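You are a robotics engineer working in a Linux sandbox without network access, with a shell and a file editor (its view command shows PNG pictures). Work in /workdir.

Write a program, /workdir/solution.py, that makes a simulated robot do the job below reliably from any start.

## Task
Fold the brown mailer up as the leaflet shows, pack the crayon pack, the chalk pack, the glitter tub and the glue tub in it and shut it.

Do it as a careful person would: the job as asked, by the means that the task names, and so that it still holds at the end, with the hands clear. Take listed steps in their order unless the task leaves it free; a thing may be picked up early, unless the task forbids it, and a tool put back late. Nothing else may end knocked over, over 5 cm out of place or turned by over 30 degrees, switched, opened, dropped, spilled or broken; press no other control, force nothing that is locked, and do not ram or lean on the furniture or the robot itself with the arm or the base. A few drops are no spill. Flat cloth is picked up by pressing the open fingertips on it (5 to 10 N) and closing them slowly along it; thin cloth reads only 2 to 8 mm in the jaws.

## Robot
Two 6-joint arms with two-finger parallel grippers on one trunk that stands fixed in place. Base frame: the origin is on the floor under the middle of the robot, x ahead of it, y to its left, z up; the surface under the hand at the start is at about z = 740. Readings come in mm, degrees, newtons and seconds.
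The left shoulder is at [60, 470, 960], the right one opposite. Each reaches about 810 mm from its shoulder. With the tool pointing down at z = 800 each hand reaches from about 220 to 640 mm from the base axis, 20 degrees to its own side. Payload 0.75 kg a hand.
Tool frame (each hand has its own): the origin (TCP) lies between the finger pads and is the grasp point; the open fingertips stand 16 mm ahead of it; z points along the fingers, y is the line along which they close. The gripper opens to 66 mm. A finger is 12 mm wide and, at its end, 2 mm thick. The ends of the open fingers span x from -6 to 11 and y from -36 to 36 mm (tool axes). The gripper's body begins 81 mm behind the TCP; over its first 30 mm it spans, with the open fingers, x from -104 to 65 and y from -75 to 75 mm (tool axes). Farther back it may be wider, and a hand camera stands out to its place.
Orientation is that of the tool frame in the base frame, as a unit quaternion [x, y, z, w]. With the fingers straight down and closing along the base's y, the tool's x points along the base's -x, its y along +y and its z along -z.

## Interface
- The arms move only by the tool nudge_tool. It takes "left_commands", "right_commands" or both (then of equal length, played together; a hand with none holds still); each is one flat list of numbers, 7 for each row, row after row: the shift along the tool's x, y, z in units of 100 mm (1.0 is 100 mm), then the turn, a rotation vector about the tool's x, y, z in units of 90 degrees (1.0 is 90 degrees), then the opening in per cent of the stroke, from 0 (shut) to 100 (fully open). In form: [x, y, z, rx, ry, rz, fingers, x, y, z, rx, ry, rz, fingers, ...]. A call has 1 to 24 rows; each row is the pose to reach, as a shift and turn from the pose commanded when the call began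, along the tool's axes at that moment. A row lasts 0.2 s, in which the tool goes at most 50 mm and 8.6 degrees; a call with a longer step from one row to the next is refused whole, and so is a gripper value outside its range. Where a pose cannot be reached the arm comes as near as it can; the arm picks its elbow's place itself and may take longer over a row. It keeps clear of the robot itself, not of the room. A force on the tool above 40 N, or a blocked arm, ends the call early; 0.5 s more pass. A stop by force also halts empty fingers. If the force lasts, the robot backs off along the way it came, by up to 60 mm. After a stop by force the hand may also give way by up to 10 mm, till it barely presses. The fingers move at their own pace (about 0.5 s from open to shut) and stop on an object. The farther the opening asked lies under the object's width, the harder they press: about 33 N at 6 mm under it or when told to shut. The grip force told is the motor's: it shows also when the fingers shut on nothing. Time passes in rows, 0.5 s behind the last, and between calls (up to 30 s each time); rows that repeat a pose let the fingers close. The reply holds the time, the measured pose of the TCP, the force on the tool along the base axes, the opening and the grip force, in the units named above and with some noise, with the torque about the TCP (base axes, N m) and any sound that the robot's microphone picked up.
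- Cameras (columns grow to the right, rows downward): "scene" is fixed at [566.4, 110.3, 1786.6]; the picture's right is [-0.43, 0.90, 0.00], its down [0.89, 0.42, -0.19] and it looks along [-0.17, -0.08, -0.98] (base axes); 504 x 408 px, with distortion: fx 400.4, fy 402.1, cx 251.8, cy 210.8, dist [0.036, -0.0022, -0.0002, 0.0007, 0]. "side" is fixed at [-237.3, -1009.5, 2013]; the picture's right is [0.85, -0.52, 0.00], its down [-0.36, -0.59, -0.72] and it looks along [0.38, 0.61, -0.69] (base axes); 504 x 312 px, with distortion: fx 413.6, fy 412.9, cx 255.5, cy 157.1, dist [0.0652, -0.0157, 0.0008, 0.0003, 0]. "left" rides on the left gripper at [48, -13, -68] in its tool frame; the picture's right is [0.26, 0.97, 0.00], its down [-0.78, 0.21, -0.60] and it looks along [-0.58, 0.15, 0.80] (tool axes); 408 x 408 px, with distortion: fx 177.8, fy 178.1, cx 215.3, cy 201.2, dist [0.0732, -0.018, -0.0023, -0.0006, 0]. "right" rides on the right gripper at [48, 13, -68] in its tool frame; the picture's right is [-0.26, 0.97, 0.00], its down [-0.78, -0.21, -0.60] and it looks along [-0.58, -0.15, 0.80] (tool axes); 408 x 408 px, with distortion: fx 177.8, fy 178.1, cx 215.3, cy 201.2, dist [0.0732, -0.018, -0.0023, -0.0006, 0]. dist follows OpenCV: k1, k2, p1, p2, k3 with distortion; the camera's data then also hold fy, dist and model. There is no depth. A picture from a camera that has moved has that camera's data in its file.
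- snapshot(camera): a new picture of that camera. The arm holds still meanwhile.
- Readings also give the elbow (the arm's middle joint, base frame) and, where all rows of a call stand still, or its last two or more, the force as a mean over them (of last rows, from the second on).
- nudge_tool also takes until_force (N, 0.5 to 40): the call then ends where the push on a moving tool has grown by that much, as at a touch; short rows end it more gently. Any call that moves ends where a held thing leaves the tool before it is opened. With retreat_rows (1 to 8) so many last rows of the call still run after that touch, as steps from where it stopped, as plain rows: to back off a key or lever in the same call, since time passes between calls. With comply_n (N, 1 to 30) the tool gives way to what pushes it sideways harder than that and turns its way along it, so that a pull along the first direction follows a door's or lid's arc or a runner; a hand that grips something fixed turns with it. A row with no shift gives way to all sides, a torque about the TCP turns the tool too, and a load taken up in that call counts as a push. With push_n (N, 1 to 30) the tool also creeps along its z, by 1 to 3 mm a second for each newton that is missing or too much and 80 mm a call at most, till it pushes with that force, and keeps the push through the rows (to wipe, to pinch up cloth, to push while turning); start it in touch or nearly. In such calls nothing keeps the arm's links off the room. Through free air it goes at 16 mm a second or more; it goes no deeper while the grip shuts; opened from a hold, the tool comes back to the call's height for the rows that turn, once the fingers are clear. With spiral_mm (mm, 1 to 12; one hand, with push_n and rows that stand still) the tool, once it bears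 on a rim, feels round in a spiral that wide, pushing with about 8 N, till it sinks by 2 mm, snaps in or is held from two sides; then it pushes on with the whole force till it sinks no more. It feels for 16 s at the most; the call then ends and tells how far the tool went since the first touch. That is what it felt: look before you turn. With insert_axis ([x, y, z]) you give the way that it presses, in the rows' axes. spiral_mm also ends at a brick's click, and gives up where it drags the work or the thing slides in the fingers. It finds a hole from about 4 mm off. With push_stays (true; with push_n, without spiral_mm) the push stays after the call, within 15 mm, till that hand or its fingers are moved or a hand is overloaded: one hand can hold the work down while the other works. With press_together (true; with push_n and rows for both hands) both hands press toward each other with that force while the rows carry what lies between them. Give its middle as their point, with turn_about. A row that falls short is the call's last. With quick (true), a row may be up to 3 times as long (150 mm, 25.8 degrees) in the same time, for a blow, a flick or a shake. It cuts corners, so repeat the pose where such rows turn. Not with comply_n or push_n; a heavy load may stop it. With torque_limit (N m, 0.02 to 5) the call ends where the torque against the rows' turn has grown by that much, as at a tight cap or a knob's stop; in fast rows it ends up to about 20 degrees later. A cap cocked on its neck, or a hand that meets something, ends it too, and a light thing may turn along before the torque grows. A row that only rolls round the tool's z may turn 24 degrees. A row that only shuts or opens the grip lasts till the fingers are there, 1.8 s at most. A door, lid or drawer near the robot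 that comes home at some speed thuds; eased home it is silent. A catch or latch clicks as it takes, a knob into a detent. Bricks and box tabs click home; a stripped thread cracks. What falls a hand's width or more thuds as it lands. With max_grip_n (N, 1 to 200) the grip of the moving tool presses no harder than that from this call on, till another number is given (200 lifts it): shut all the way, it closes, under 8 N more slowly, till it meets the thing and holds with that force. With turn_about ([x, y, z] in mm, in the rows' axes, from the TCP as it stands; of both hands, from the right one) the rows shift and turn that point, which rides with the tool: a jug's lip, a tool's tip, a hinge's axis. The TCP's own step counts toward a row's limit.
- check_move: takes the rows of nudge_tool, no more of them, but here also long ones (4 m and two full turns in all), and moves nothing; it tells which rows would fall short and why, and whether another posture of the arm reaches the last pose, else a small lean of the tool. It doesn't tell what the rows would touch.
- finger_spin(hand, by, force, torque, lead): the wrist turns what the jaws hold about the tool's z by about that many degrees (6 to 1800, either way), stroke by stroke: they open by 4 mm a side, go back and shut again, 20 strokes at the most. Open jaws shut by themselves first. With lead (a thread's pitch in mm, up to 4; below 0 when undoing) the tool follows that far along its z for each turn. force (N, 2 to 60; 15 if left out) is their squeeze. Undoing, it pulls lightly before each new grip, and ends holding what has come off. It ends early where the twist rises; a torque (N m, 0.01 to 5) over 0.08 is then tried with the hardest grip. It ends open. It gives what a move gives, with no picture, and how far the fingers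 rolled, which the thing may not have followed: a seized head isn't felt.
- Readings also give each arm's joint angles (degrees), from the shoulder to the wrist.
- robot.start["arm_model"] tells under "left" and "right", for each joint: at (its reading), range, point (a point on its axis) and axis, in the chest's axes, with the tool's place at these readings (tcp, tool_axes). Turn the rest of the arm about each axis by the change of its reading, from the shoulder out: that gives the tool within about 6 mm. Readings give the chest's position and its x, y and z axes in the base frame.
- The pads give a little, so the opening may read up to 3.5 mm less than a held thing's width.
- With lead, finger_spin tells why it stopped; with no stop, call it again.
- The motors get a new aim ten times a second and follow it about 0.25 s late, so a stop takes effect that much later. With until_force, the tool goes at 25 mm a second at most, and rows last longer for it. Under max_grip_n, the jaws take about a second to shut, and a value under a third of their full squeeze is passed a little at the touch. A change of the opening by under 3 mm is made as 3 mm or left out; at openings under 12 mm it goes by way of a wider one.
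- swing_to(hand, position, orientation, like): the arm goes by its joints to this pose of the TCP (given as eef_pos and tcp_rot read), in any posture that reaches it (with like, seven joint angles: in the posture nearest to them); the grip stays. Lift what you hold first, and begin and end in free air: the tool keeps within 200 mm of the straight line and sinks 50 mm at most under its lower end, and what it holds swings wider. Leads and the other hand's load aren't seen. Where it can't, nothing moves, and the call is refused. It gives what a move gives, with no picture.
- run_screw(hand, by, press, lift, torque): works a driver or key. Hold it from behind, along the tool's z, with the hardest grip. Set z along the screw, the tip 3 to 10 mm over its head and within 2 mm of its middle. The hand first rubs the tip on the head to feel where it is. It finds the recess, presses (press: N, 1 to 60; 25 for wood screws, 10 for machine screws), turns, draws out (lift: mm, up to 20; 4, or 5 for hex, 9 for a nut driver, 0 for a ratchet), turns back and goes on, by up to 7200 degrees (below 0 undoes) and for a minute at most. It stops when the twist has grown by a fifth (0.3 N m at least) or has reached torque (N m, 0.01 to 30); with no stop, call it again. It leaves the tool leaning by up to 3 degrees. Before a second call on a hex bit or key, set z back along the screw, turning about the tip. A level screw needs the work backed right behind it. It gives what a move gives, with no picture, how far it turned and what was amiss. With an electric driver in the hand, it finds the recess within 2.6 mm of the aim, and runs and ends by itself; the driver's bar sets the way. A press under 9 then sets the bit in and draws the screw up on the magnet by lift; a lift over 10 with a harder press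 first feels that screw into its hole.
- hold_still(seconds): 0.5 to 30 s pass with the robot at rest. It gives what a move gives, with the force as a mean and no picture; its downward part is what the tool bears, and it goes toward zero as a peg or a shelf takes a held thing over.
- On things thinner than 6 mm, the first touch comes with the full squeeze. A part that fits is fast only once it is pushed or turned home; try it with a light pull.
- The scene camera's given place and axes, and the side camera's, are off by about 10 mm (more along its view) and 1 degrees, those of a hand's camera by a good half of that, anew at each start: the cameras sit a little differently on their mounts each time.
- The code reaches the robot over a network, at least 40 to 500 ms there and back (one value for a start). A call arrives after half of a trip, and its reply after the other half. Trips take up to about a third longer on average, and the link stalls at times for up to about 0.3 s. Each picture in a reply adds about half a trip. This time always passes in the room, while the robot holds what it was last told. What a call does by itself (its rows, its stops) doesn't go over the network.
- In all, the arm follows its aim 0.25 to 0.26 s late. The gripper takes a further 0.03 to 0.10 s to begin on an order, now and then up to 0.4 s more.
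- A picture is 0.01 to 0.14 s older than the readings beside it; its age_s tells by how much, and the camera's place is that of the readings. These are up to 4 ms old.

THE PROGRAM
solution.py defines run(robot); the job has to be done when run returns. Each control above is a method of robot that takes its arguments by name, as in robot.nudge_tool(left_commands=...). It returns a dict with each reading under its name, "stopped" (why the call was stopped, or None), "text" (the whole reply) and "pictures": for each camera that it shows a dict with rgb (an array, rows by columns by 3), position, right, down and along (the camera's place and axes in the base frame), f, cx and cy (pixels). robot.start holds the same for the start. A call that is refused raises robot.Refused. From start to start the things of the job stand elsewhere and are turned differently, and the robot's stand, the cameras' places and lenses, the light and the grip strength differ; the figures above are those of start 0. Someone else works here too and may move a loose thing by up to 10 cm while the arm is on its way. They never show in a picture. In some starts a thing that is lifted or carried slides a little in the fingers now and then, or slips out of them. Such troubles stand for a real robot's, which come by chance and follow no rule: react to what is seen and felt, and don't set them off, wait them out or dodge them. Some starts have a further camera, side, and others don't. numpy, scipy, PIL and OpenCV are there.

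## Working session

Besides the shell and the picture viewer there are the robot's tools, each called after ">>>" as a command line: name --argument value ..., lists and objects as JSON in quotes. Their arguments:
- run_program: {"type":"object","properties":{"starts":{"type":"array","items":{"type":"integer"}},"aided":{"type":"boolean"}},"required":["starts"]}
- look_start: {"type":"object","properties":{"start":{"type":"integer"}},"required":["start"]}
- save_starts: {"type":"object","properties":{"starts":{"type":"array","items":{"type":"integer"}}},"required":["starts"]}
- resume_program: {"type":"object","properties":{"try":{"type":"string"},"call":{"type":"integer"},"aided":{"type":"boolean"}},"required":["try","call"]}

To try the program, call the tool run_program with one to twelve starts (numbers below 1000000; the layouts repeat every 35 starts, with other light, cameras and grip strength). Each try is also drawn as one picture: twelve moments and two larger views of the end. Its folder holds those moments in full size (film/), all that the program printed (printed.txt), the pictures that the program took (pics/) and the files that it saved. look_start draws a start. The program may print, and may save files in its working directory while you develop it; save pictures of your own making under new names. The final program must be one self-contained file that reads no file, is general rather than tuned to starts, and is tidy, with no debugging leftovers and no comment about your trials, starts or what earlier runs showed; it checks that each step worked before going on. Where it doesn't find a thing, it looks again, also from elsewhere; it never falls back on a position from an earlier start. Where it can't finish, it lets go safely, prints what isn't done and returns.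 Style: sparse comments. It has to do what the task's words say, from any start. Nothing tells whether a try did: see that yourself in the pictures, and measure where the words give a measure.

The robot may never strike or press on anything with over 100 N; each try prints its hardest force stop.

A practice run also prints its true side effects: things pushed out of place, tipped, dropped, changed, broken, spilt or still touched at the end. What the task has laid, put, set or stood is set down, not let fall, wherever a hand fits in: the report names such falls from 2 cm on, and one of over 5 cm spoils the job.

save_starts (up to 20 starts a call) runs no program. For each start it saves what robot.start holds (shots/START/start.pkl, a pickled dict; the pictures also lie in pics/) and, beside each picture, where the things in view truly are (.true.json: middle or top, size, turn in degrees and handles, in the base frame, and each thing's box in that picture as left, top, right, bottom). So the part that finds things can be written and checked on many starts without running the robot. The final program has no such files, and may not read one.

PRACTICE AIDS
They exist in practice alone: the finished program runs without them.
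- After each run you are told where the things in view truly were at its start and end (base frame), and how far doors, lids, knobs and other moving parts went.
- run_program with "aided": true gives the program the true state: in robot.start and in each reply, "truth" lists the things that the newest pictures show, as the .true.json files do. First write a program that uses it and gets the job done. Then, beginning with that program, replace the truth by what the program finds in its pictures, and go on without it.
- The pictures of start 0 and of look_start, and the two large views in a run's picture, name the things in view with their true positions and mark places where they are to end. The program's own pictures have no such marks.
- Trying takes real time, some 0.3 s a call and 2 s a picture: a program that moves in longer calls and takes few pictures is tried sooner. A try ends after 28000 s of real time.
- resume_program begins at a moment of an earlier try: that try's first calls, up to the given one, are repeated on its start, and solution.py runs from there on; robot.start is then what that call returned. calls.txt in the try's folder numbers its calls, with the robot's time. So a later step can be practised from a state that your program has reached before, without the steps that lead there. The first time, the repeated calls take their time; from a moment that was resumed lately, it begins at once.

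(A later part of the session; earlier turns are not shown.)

```bash
cd /workdir && cat src/core.py src/prim.py
```

```text
"""Fold a roll-end mailer, pack four things from the tray into it and shut it.

Lengths are in mm and angles in degrees. The mailer's frame has u to its right,
v from its front wall toward the lid and w up.
"""
import cv2
import numpy as np
from scipy.ndimage import map_coordinates
from scipy.spatial.transform import Rotation

TABLE = 740.0
OPEN = 66.0
UP = np.array([0.0, 0.0, 1.0])
DOWN = np.diag([-1.0, 1.0, -1.0])
UPPER_ARM, FOREARM, HAND = 305.9, 300.0, 199.7
JOINT_LOW = np.array([-170, -100, 8, -170, 6, -171])
JOINT_HIGH = np.array([170, 68.5, 174, 170, 124, 171])
FRICTION_LAG = np.array([0.1, 0.62, 0.4, 0.1, 0.1, 0.1])
JOINT_STIFFNESS = np.array([69, 265, 260, 60, 115, 60.0])
NO_LOAD = np.zeros(3)
BODY = np.array([(x, s * y, z) for s in (1, -1) for x, y, z in (
    (28, 75, -78), (-28, 75, -78), (28, 75, -110), (-28, 75, -110), (68, 25, -68), (68, 25, -95),
    (-125, 22, -97), (-125, 22, -150), (-60, 22, -150), (35, 30, -200), (-35, 30, -200))], float)


class Failed(Exception):
    pass


# ---------------------------------------------------------------- geometry

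def unit(v):
    v = np.asarray(v, float)
    return v / np.linalg.norm(v)


def sin(a):
    return np.sin(np.radians(a))


def cos(a):
    return np.cos(np.radians(a))


def heading(v):
    return np.degrees(np.arctan2(v[1], v[0]))


def wrap(a, period=360):
    return (a + period / 2) % period - period / 2


def spin(vector):
    return cv2.Rodrigues(np.radians(np.asarray(vector, float)))[0]


def rot(axis, angle):
    return spin(unit(axis) * angle)


def turn_between(a, b):
    return Rotation.from_matrix(b @ a.T).as_rotvec(degrees=True)


def tool_axes(along, closing):
    z = unit(along)
    x = unit(np.cross(closing, z))
    return np.column_stack([x, np.cross(z, x), z])


def fingertip(side=0, width=0.0):
    """The end of one finger's pad (side +-1), or the point between both, in the tool frame."""
    return np.array([4.3, side * width / 2, 16.0])


def put(local, point, axes):
    """The tool pose that brings a point of the tool frame to a point of the room."""
    return np.asarray(point, float) - axes @ local, axes


# ---------------------------------------------------------------- arms

class Arm:
    """One arm. Poses are true ones: the calibration and the joints' lag are allowed for here."""

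    def __init__(self, name, reply):
        self.name = name
        self.sign = -1 if name == "left" else 1
        self.shoulder = np.array([60.0, -470.0 * self.sign, 960.0])
        self.cal = np.zeros(12)
        self.mount = np.zeros(6)
        self.lag = np.column_stack([FRICTION_LAG, np.zeros(6)])
        self.lag_cov = np.array([np.diag([0.25 * b, 0.3]) ** 2 for b in FRICTION_LAG])
        self.drag = np.zeros(6)
        self.opening = OPEN
        self.read(reply)
        self.restart()

    def read(self, reply):
        get = lambda key: np.array(reply[f"{self.name}_{key}"], float)
        self.q = get("joint angles")[[0, 1, 3, 4, 5, 6]]
        self.reading = get("eef_pos"), Rotation.from_quat(get("tcp_rot")).as_matrix()
        self.force = get("wrist_force")
        self.width = float(get("grip_width"))
        self.squeeze = float(get("grip_force"))

    def restart(self):
        self.sent, self.aim, self.load = self.reading, self.pose, NO_LOAD
        self.drag[:] = 0
        self.lag[:, 1] = 0
        self.lag_cov[:, 1, 1] += 0.25

    @property
    def pose(self):
        return self.correct(self.q, *self.reading, self.cal)

    def tip(self, side=0):
        p, axes = self.pose
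        return p + axes @ fingertip(side, self.width)

    def forward(self, q):
        out = np.array([cos(q[0]), self.sign * sin(q[0]), 0])
        upper = out * sin(q[1] + 11.3) + UP * cos(q[1] + 11.3)
        fore = out * sin(q[1] + q[2]) + UP * cos(q[1] + q[2])
        pitch = spin(self.sign * fore * q[3]) @ [-out[1], out[0], 0]
        z = spin(pitch * q[4]) @ fore
        y = spin(self.sign * z * q[5]) @ pitch
        return self.shoulder + UPPER_ARM * upper + FOREARM * fore + HAND * z, tool_axes(z, y)

    def inverse(self, p, axes):
        z = axes[:, 2]
        d = p - HAND * z - self.shoulder
        span = np.linalg.norm(d)
        if not 60 < span < 603:
            return None
        corner = lambda a, b: np.degrees(np.arccos((a * a + span * span - b * b) / (2 * a * span)))
        swept = lambda a, b, about: np.degrees(np.arctan2(np.cross(a, b) @ about, a @ b))
        out = unit([d[0], d[1], 0])
        slope = np.degrees(np.arccos(d[2] / span))
        upper, lower = slope - corner(UPPER_ARM, FOREARM) - 11.3, slope + corner(FOREARM, UPPER_ARM)
        fore = out * sin(lower) + UP * cos(lower)
        pitch = unit(np.cross(fore, z))
        return np.array([self.sign * heading(d), upper, lower - upper,
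                         swept(np.cross(UP, out), pitch, self.sign * fore), swept(fore, z, pitch),
                         swept(pitch, axes[:, 1], self.sign * z)])

    def correct(self, q, p, axes, cal):
        """Where a frame on the hand truly is, given where the motors read it."""
        (p0, a0), (p1, a1), base = self.forward(q), self.forward(q + cal[:6]), spin(cal[9:])
        change = a1 @ a0.T
        return self.shoulder + cal[6:9] + base @ (p1 + change @ (p - p0) - self.shoulder), base @ change @ axes

    def solve(self, p, axes, margin=0):
        base = spin(-self.cal[9:])
        q = self.inverse(self.shoulder + base @ (p - self.shoulder - self.cal[6:9]), base @ axes)
        if q is None:
            return None
        q -= self.cal[:6]
        return q if np.all((q > JOINT_LOW + margin) & (q < JOINT_HIGH - margin)) else None

    def room(self, poses):
        """How far the worst of these poses is from a joint's limit or the robot's plate; below 0 it won't do."""
        worst = np.inf
        for p, axes, *_ in poses:
            q = self.solve(p, axes)
            if q is None:
                return -1
            body = p + BODY @ axes.T
            plate = np.maximum(body[:, 0] - 186, body[:, 2] - 842).min()
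            worst = min(worst, (q - JOINT_LOW).min(), (JOINT_HIGH - q).min(), plate)
        return worst

    def loaded(self, p, axes, load, margin=-1.5):
        """The joints' aim that holds a pose while the fingertips push with a force."""
        q = self.solve(p, axes, margin)
        if q is None or not load.any():
            return q
        tips = np.array([a + b @ fingertip() for a, b in map(self.forward, q + np.vstack([np.zeros(6), 0.01 * np.eye(6)]))])
        levers = (tips[1:] - tips[0]) / 1000 / np.radians(0.01)
        return q + np.degrees(levers @ load / JOINT_STIFFNESS)

    def commands(self, rows):
        """The poses to command, each led by the joints' friction lag, so that the hand follows the rows."""
        last, drag, out = self.loaded(*self.aim, self.load, -5), self.drag, []
        for p, axes, opening, load in rows:
            q = self.loaded(p, axes, load)
            if q is None:
                raise Failed(f"the {self.name} hand cannot reach {np.round(p)}")
            if last is not None:
                drag = np.clip(drag + (q - last) / 0.15, -1, 1)
            last = q
            out.append((*self.forward(q + self.lag[:, 0] * drag - self.lag[:, 1]), opening, drag))
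        return out

    def learn_lag(self, travel):
        sent, reached = self.inverse(*self.sent), self.inverse(*self.reading)
        if sent is None or reached is None or np.abs(reached - sent).max() > 3:
            return
        for j, error in enumerate(reached - sent):
            cov, h = self.lag_cov[j], np.array([-self.drag[j], 1.0])
            cov[1, 1] += (0.05 + min(0.3, 0.0015 * travel)) ** 2
            gain = cov @ h / (h @ cov @ h + 0.1 ** 2)
            self.lag[j] += gain * (error - h @ self.lag[j])
            cov -= np.outer(gain, h @ cov)

    def polar(self, p, axes):
        d = p - HAND * axes[:, 2] - self.shoulder
        local = rot(UP, -heading(d)) @ axes
        across = np.cross(-UP, local[:, 2])
        size = max(np.linalg.norm(across), 1e-9)
        lean = across / size * np.degrees(np.arctan2(size, -local[2, 2]))
        twist = heading((spin(-lean) @ local @ DOWN)[:, 0])
        return np.array([heading(d), np.hypot(d[0], d[1]), p[2], lean[0], lean[1], twist])

    def unpolar(self, c):
        axes = rot(UP, c[0]) @ spin([c[3], c[4], 0]) @ rot(UP, c[5]) @ DOWN
        rise, radius = c[2] - HAND * axes[2, 2] - self.shoulder[2], c[1]
        while True:
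            p = self.shoulder + rot(UP, c[0]) @ [radius, 0, rise] + HAND * axes[:, 2]
            if radius < c[1] - 60 or self.solve(p, axes) is not None:
                return p, axes
            radius -= 3

    def route(self, goal, height=0, opening=None):
        """Waypoints up to a height, round the shoulder and down to the goal."""
        start, end = self.polar(*self.aim), self.polar(*goal)
        above = [np.r_[c[:2], max(c[2], height), c[3:]] for c in (start, end)]
        way = []
        for a, b in ((start, above[0]), above, (above[1], end)):
            shift = np.linalg.norm(self.unpolar(b)[0] - self.unpolar(a)[0])
            swing = abs(b[0] + b[5] - a[0] - a[5]) + np.linalg.norm(b[3:5] - a[3:5])
            n = int(np.ceil(max(shift / 36, swing / 7) - 0.01))
            way += [(*self.unpolar(a + (b - a) * i / n), opening, NO_LOAD) for i in range(1, n + 1)]
        return way[:-1] + [(*goal, opening, NO_LOAD)]


def subdivide(start, way, step, turn):
    """Rows along waypoints (position, axes[, opening[, load]]); what is left out or None stays as it was."""
    p, axes, opening, load = start
    rows = []
    for waypoint in way:
        p1, axes1, opening1, load1 = (*waypoint, None, None)[:4]
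        opening, load1 = opening if opening1 is None else opening1, load if load1 is None else load1
        swing = turn_between(axes, axes1)
        n = max(1, int(np.ceil(max(np.linalg.norm(p1 - p) / step, np.linalg.norm(swing) / turn,
                                   np.linalg.norm(load1 - load) / 5))))
        rows += [(p + (p1 - p) * t, spin(swing * t) @ axes, opening, load + (load1 - load) * t)
                 for t in np.arange(1, n + 1) / n]
        p, axes, load = p1, axes1, load1
    return rows


class Rig:
    def __init__(self, robot):
        self.robot = robot
        self.left, self.right = Arm("left", robot.start), Arm("right", robot.start)
        self.arms = self.left, self.right

    def nudge(self, **arguments):
        reply = self.robot.nudge_tool(**arguments)
        for arm in self.arms:
            arm.read(reply)
        return reply

    def anchor(self, arm):
        """Nudges are relative to the last command: make that a known pose again. Needs free air."""
        p, axes = arm.sent
        q = arm.q
        reply = self.robot.swing_to(hand=arm.name, position=p.tolist(), like=[*q[:2], 0.0, *q[2:]],
                                    orientation=Rotation.from_matrix(axes).as_quat().tolist())
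        arm.read(reply)

    def snapshot(self, camera):
        return self.robot.snapshot(camera=camera)["pictures"][camera]

    def move(self, ways, step=42, turn=8, hold=1, free=False, **options):
        """Play waypoints for one arm or both. Returns False on a force stop."""
        rows = {arm: subdivide((*arm.aim, arm.opening, arm.load), way, step, turn) for arm, way in ways.items()}
        orders = {arm: self.within_limits(arm, rows[arm]) for arm in rows}
        count = max(map(len, orders.values())) + hold
        for order in orders.values():
            order += order[-1:] * (count - len(order))
        origin = {arm: arm.aim[0] for arm in rows}
        size = int(np.ceil(count / np.ceil(count / 24)))
        for first in range(0, count, size):
            batch = {arm: order[first:first + size] for arm, order in orders.items()}
            reply = self.nudge(**{f"{arm.name}_commands": self.encode(arm, batch[arm]) for arm in batch}, **options)
            for arm, order in batch.items():
                arm.sent, arm.opening, arm.drag, arm.aim, arm.load = order[-1][:2], *order[-1][2:]
            if reply["stopped"] or "approached as far as" in reply["text"]:
                for arm in batch:
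                    arm.restart()
                return False
        if free:
            for arm in rows:
                arm.learn_lag(np.linalg.norm(arm.aim[0] - origin[arm]))
        return True

    @staticmethod
    def within_limits(arm, rows):
        last, out = (*arm.sent, arm.opening, NO_LOAD), []
        for row, (p, axes, opening, drag) in zip(rows, arm.commands(rows)):
            out += [(*piece[:3], drag, row[:2], row[3]) for piece in subdivide(last, [(p, axes, opening)], 49, 8.5)]
            last = p, axes, opening, NO_LOAD
        return out

    @staticmethod
    def encode(arm, order):
        p0, axes0 = arm.sent
        return [float(x) for p, axes, opening, *_ in order
                for x in (*axes0.T @ (p - p0) / 100, *axes0.T @ turn_between(axes0, axes) / 90, 100 * opening / OPEN)]

    def travel(self, goals, height=0, opening=None):
        ways = {arm: arm.route(goal, height, opening) for arm, goal in goals.items()}
        if not self.move(ways, hold=3, free=True):
            raise Failed("a hand was stopped on its way")

    def settle(self, arm, tolerance=0.8, tries=3):
        goal = arm.aim
        for _ in range(tries):
            if np.linalg.norm(arm.pose[0] - goal[0]) < tolerance:
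                break
            arm.aim = arm.pose
            self.move({arm: [goal]}, hold=2, free=True)

    def shift(self, arm, by, opening=None, **options):
        return self.move({arm: [(arm.aim[0] + by, arm.aim[1], opening)]}, **options)

    def grip(self, arm, opening, rows=4, **options):
        return self.move({arm: [(*arm.aim, opening)]}, hold=rows, **options)


class Section:
    """The upright plane across a crease. Angles rise from the table outside the crease and go on over it."""

    def __init__(self, box, u, v, out, flip=None, lean=0):
        self.origin, self.out, self.lean = box(u, v, HALF_THICK), box.axes @ [*out, 0], lean
        self.flip = flip or (1 if np.cross(self.out, UP) @ (self.origin - [60, 470, 0]) < 0 else -1)

    def way(self, angle):
        return self.out * cos(angle) + UP * sin(angle)

    def at(self, *links):
        return self.origin + sum(length * self.way(angle) for length, angle in zip(links[::2], links[1::2]))

    def push(self, down, inward=0):
        return -down * UP - inward * self.out

    def hand(self, point, angle, width=0, finger=0, load=NO_LOAD):
        """The hand pointing back along an angle, with its inner (+1) or outer (-1) fingertip at a point."""
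        axes = tool_axes(-self.way(angle), self.way(angle + 90) * self.flip) @ spin([0, self.lean, 0])
        point = point + 4 * sin(abs(self.lean)) * self.way(angle)
        return (*put(fingertip(finger * self.flip, width), point, axes), width, load)


def slot_pose(m, s, lean, w):
    along = -UP * cos(lean) - m.u * sin(lean)
    axes = tool_axes(along, m.v)
    if axes[2, 0] > 0: axes = tool_axes(along, -m.v)
    return put(np.array([8.0, 0, 16.5]), m(95 * s, 0, w), axes)


def carry(job, A, x, y, yaw):
    b = job.box
    places = lambda b: [Mailer(b.x + (x - b.x) * t, b.y + (y - b.y) * t, b.yaw + (yaw - b.yaw) * t, b.angles) for t in np.linspace(0, 1, 7)]
    room, s, lean = max((A.room([slot_pose(m, s, lean, 2) for m in places(b)]), s, lean) for s in (1, -1) for lean in (20, -20))
    job.travel({A: slot_pose(b, s, lean, 70)}, TABLE + 130, OPEN)
    print('carry', room, s, lean, job.refit(job.look(A))[::2]); b = job.box
    job.move({A: [slot_pose(b, s, lean, 8)]}, step=14, hold=2, free=True); job.settle(A)
    job.move({A: [(*slot_pose(b, s, lean, 0.5), OPEN, -4 * UP)]}, step=3, hold=1)
    job.grip(A, 20, rows=2, max_grip_n=12); w0 = A.width
    job.move({A: [(*slot_pose(m, s, lean, 0), None, -6 * UP) for m in places(b)]}, step=20, turn=6, hold=2); w = A.width
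    job.grip(A, 46, rows=2, max_grip_n=200); job.move({A: [(A.aim[0] + UP * 70, A.aim[1], None, NO_LOAD)]})
    sync(job, 'left', 'scene', tag='carried w %.1f %.1f' % (w0, w))
    if abs(wrap(job.box.yaw - yaw)) > 6: carry(job, A, x, y, yaw)


def prise(job, A, where, length, grip, tilt, gap=2.5, flip=None, look=True):
    s = Section(job.box, *where, flip)
    inside = 66 - gap - length
    hand = lambda d, w, t, width, load=NO_LOAD: s.hand(s.at(-d, 0, w, 90), 88.1 + t, width, 1, load)
    job.travel({A: hand(inside, 70, 0, 66)[:2]}, TABLE + 110, OPEN)
    if look: print(job.refit(job.look(A))[::2])
    s = Section(job.box, *where, flip)
    down = min(29, 3 + 1.9 * grip)
    load = s.push(down, 0.23 * down)
    job.move({A: [hand(inside, 7, 0, 66)]}, step=14, hold=2, free=True); job.settle(A)
    job.move({A: [hand(inside, 1.5, 0, 66), hand(inside, 1.5, 0, 66, s.push(down, 0.1 * down))]}, step=3, hold=1)
    target = 66 - gap - 10 - tilt / 8
    job.grip(A, target, rows=6, max_grip_n=grip)
    w = A.width
    inside = -(A.tip(s.flip) - s.origin) @ s.out
    show(job, A, 'closed %.1f' % inside, s.flip)
    job.move({A: [(*hand(inside, 1.5, t, w)[:2], target, load) for t in np.linspace(0, tilt, 8)]}, step=20, turn=8, hold=0); show(job, A, 'tilt', s.flip)
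    truth(job, A.name)
    wide = min(OPEN, A.width + 7)
    p, axes = hand(inside, 1.5, tilt - 8, wide)[:2]
    job.move({A: [(p, axes, wide, s.push(down / 2)), (p, axes, wide, NO_LOAD), (p - 25 * axes[:, 2], axes), hand(inside + 10, 70, 15, wide)]}, step=14, turn=7, hold=1, max_grip_n=200)


def clasp(job, A, s, grip=20, down=12):
    """Close the upright hand on a flap that stands a little off the table, which stands it up between the fingers."""
    hand = lambda w, width, load=NO_LOAD: s.hand(s.at(-2, 0, w, 90), 88 if width > 20 else 90, width, 1, load)
    job.travel({A: hand(45, 66)[:2]}, 0, OPEN)
    job.move({A: [hand(7, 66)]}, step=14, hold=2, free=True); job.settle(A)
    job.move({A: [hand(1.5, 66), hand(1.5, 66, s.push(down))]}, step=3, hold=0)
    job.move({A: [hand(1.5, w, s.push(down)) for w in (62, 58, 54, 48, 42, 36, 30, 24, 18, 13)]}, hold=0, max_grip_n=grip); show(job, A, 'closing', s.flip); truth(job, A.name)
    job.move({A: [(*hand(1.5, 3)[:2], 0, s.push(down))]}, hold=3, max_grip_n=200); show(job, A, 'clasped', s.flip); truth(job, A.name)


def scoop(job, A, where, angle, length):
    s = Section(job.box, *where)
    depth = length * sin(angle) - 3.5
    low = lambda d, w: s.hand(s.at(length * cos(angle) - d, 0, w, 90), 44, 30, -1)
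    job.travel({A: low(-10, 10)[:2]}, TABLE + 90, 30); job.settle(A)
    job.move({A: [low(-6, 0.5), low(depth, 0.5)]}, step=6, hold=1)
    r = length - 1.4 * depth - 2
    job.move({A: [(*s.hand(s.at(r, angle + 8), 44, 12)[:2], 12), s.hand(s.at(r, 40), 44, 0)]}, step=3, hold=3, max_grip_n=200)
    return s, r


def swing(s, r, a0, a1, stiffness):
    way = []
    for a in np.linspace(a0, a1, int(abs(a1 - a0) / 7) + 2):
        down = stiffness * np.interp(a, (40, 65, 90, 180), (0.2, 0.35, 1, 1))
        way.append(s.hand(s.at(r, a), a + 3, 0, 0, s.push(down, 0.28 * down)))
    return way


def kept_clear(m):
    """The mailer, moved out from the robot's stand if it would touch it."""
    axes, origins = m.frames()
    near = min((o + corner @ a[:, :2].T)[:, 0].min() for a, o, (corner, *_) in zip(axes, origins, SIDES))
    return m.moved(max(0, 126 - near))


def haul(job, A, x, y, yaw, lift=2):
    b = job.box
    p, axes = b.local(A.aim[0]), b.axes.T @ A.aim[1]
    n = int(abs(yaw - b.yaw) / 8) + 3
    places = [kept_clear(b.moved((x - b.x) * t, (y - b.y) * t, (yaw - b.yaw) * t)) for t in np.arange(1, n + 1) / n]
    way = [(m(*p) + lift * UP, m.axes @ axes, None, NO_LOAD) for m in places]
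    job.move({A: [(A.aim[0] + lift * UP, A.aim[1], None, NO_LOAD)] + way + [(places[-1](*p), way[-1][1])]}, step=25, turn=7, hold=2)
    job.box = places[-1]


def fork(job, A, s, angle, r, top=62, width=36):
    job.travel({A: s.hand(s.at(top + 22, angle), angle + 3, width)[:2]}, TABLE + 130, width)
    job.move({A: [s.hand(s.at(r, angle), angle + 3, width)]}, step=22, hold=2, free=True)
    job.grip(A, 0, rows=3, max_grip_n=200)


def unfork(job, A, back=75, width=30):
    p, axes = A.aim
    job.move({A: [(p, axes, width, NO_LOAD)] * 3 + [(p - back * axes[:, 2], axes)]}, step=25, hold=0)


def pin_pose(m, side, u, v, w, lean=35):
    axes = tool_axes(-UP * cos(lean) - side * m.u * sin(lean), m.v)
    if axes[2, 0] > 0:
        axes = axes @ spin([0, 0, 180])
    return put(np.array([9.3, 0, 16]), m(side * u, v, w), axes)


def pin(job, A, side, u, v, w=3, force=12, width=60):
    job.travel({A: pin_pose(job.box, side, u, v, w + 45)}, TABLE + 150, width)
    job.move({A: [pin_pose(job.box, side, u, v, w + 6)]}, step=14, hold=2, free=True); job.settle(A, 1.5)
    job.move({A: [pin_pose(job.box, side, u, v, w - 1), (*pin_pose(job.box, side, u, v, w - 1), None, -force * UP)]}, step=3, hold=1)


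def unpin(job, A):
    p, axes = A.aim
    job.move({A: [(p, axes, None, NO_LOAD), (p + 15 * UP, axes), (p + 15 * UP - 130 * axes[:, 2], axes)]}, step=30, hold=0)
```

>>> resume_program --try "038_start27" --call 113 --aided true

```text
start 27: the program ran to its end; ended at 280 s after 43 calls; force stops 0; side effects: none; picture: runs/040_start27/film.png
truly, at the start (base frame, mm): brown mailer middle [369.0, 146.0, 741.0], turned -89.0 degrees; crayon pack middle [561.0, -310.0, 753.0], turned -171.0 degrees; brown mailer inside top [373.0, 146.0, 743.0], turned -89.0 degrees; chalk pack middle [481.0, -317.0, 753.0], turned -176.0 degrees; glitter tub middle [551.0, -210.0, 756.0], turned -174.0 degrees; glue tub middle [472.0, -218.0, 756.0], turned -174.0 degrees; brown mailer right outer wall middle [371.0, 11.0, 741.0], turned to 0.0 degrees (shut 90.0, open 0.0); brown mailer right wall top middle [372.0, -23.0, 741.0], turned to 0.0 degrees (shut 90.0, open 0.0); brown mailer right front ear middle [280.0, 17.0, 741.0], turned to -0.0 degrees (shut 90.0, open 0.0); brown mailer right inner wall middle [373.0, -58.0, 741.0], turned to 0.0 degrees (shut 90.0, open 0.0); brown mailer right back ear middle [463.0, 21.0, 741.0], turned to 0.0 degrees (shut 90.0, open 0.0); brown mailer front wall middle [276.0, 145.0, 741.0], turned to 0.0 degrees (shut 90.0, open 0.0); brown mailer back wall middle [462.0, 148.0, 741.0], turned to -0.0 degrees (shut 90.0, open 0.0); brown mailer right lid wing middle [556.0, 34.0, 741.0], turned to 0.0 degrees (shut 90.0, open 0.0); brown mailer lid middle [553.0, 150.0, 741.0], turned to -0.0 degrees (shut 90.0, open 0.0); brown mailer left outer wall middle [366.0, 281.0, 741.0], turned to 0.0 degrees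 (shut 90.0, open 0.0)
truly, at the end (base frame, mm): brown mailer middle [318.0, 249.0, 741.0], turned -90.0 degrees; crayon pack middle [561.0, -310.0, 753.0], turned -171.0 degrees; brown mailer inside top [322.0, 249.0, 743.0], turned -90.0 degrees; chalk pack middle [481.0, -317.0, 753.0], turned -176.0 degrees; glitter tub middle [551.0, -210.0, 756.0], turned -174.0 degrees; glue tub middle [472.0, -218.0, 756.0], turned -174.0 degrees; brown mailer tuck flap middle [432.0, 249.0, 945.0], turned to 7.3 degrees (shut 90.0, open 0.0); brown mailer right inner wall middle [319.0, 45.0, 743.0], turned to 0.1 degrees (shut 90.0, open 0.0); brown mailer right wall top middle [319.0, 79.0, 742.0], turned to 0.3 degrees (shut 90.0, open 0.0); brown mailer right lid wing middle [416.0, 134.0, 860.0], turned to 0.6 degrees (shut 90.0, open 0.0); brown mailer lid middle [416.0, 249.0, 859.0], turned to 7.2 degrees (shut 90.0, open 0.0); brown mailer right front ear middle [247.0, 121.0, 770.0], turned to -1.2 degrees (shut 90.0, open 0.0); brown mailer right outer wall middle [319.0, 114.0, 742.0], turned to 0.5 degrees (shut 90.0, open 0.0); brown mailer right back ear middle [391.0, 122.0, 770.0], turned to -1.2 degrees (shut 90.0, open 0.0); brown mailer left lid wing middle [416.0, 364.0, 860.0], turned to 0.3 degrees (shut 90.0, open 0.0); brown mailer back wall middle [391.0, 249.0, 771.0], turned to 69.6 degrees (shut 90.0, open 0.0)
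truly, parts that move: brown mailer right outer wall turns from 90 (shut) to 0 (open) degrees: 0 at the start, 0 to 0.5 on the way, 0.5 at the end; brown mailer right wall top turns from 90 (shut) to 0 (open) degrees: 0 at the start, 0 to 0.3 on the way, 0.3 at the end; brown mailer right front ear turns from 90 (shut) to 0 (open) degrees: -0 at the start, -1.3 to -0 on the way, -1.2 at the end; brown mailer right inner wall turns from 90 (shut) to 0 (open) degrees: 0 at the start, 0 to 0.1 on the way, 0.1 at the end; brown mailer right back ear turns from 90 (shut) to 0 (open) degrees: 0 at the start, -3.7 to 0.7 on the way, -1.2 at the end; brown mailer front wall turns from 90 (shut) to 0 (open) degrees: 0 at the start, 0 to 70.6 on the way, 70.5 at the end; brown mailer back wall turns from 90 (shut) to 0 (open) degrees: -0 at the start, -0.1 to 91.4 on the way, 69.6 at the end; brown mailer right lid wing turns from 90 (shut) to 0 (open) degrees: 0 at the start, 0 to 0.6 on the way, 0.6 at the end
resumed tuck prised gap 0.2
117  rbe=1 rlw=1 tf=16 | [366.0, 291.0, 742.0] -15.0 0
125 r 36 rbe=1 rlw=1 tf=81 | [366.0, 289.0, 742.0] -15.0 0
320.0 250.0
129  rbe=1 rlw=1 tf=81 | [316.0, 249.0, 742.0] -90.0 0
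CKPT at S1 call 130 t 245
135 pin r tip [145.9  -8.9   5. ] err [ 0.1 -0.9  0.1] f [-7.3  4.3 16. ] w 59.9
136  l tip [ -1.8 237.1  95.2] err [-1.8 -0.5 -7.7] f [10.6 24.3 -3.5] w 1.8
138  rfe=-1 rbe=1 fw=71 rlw=1 l=10 tf=62 | [316.0, 250.0, 742.0] -90.0 0
139  l tip [ -2.  169.  186.1] err [-1.9  1.2 -3.1] f [ 8.4 19.2 -1.3] w 1.8
141  rfe=-1 rbe=1 fw=71 rlw=1 l=11 tf=30 | [316.0, 250.0, 742.0] -90.0 0
142  l tip [ -1.8  32.5 219.8] err [-1.8  0.2  2.6] f [4.6 8.2 7.6] w 2.0
144  rfe=-1 rbe=1 fw=71 rlw=1 l=8 tf=1 | [316.0, 250.0, 741.0] -90.0 0
146  l tip [ -1.7 -53.7 190.8] err [-1.8 -3.1  2.8] f [8.4 2.6 4.5] w 2.0
148  rfe=-1 rbe=1 fw=71 rlw=1 l=8 tf=-5 | [316.0, 250.0, 741.0] -90.0 0
149  l tip [  -0.2 -128.3  110.5] err [-0.2 -1.2  0.5] f [2.7 0.9 5.4] w 2.0
151  rfe=-1 rbe=-4 fw=70 rlw=1 l=21 tf=-18 | [318.0, 251.0, 743.0] -89.0 1
155 set rfe=-1 rbe=-1 bw=70 rlw=1 l=7 tf=7 | [318.0, 249.0, 741.0] -90.0 0
CKPT back up call 156 t 280
```

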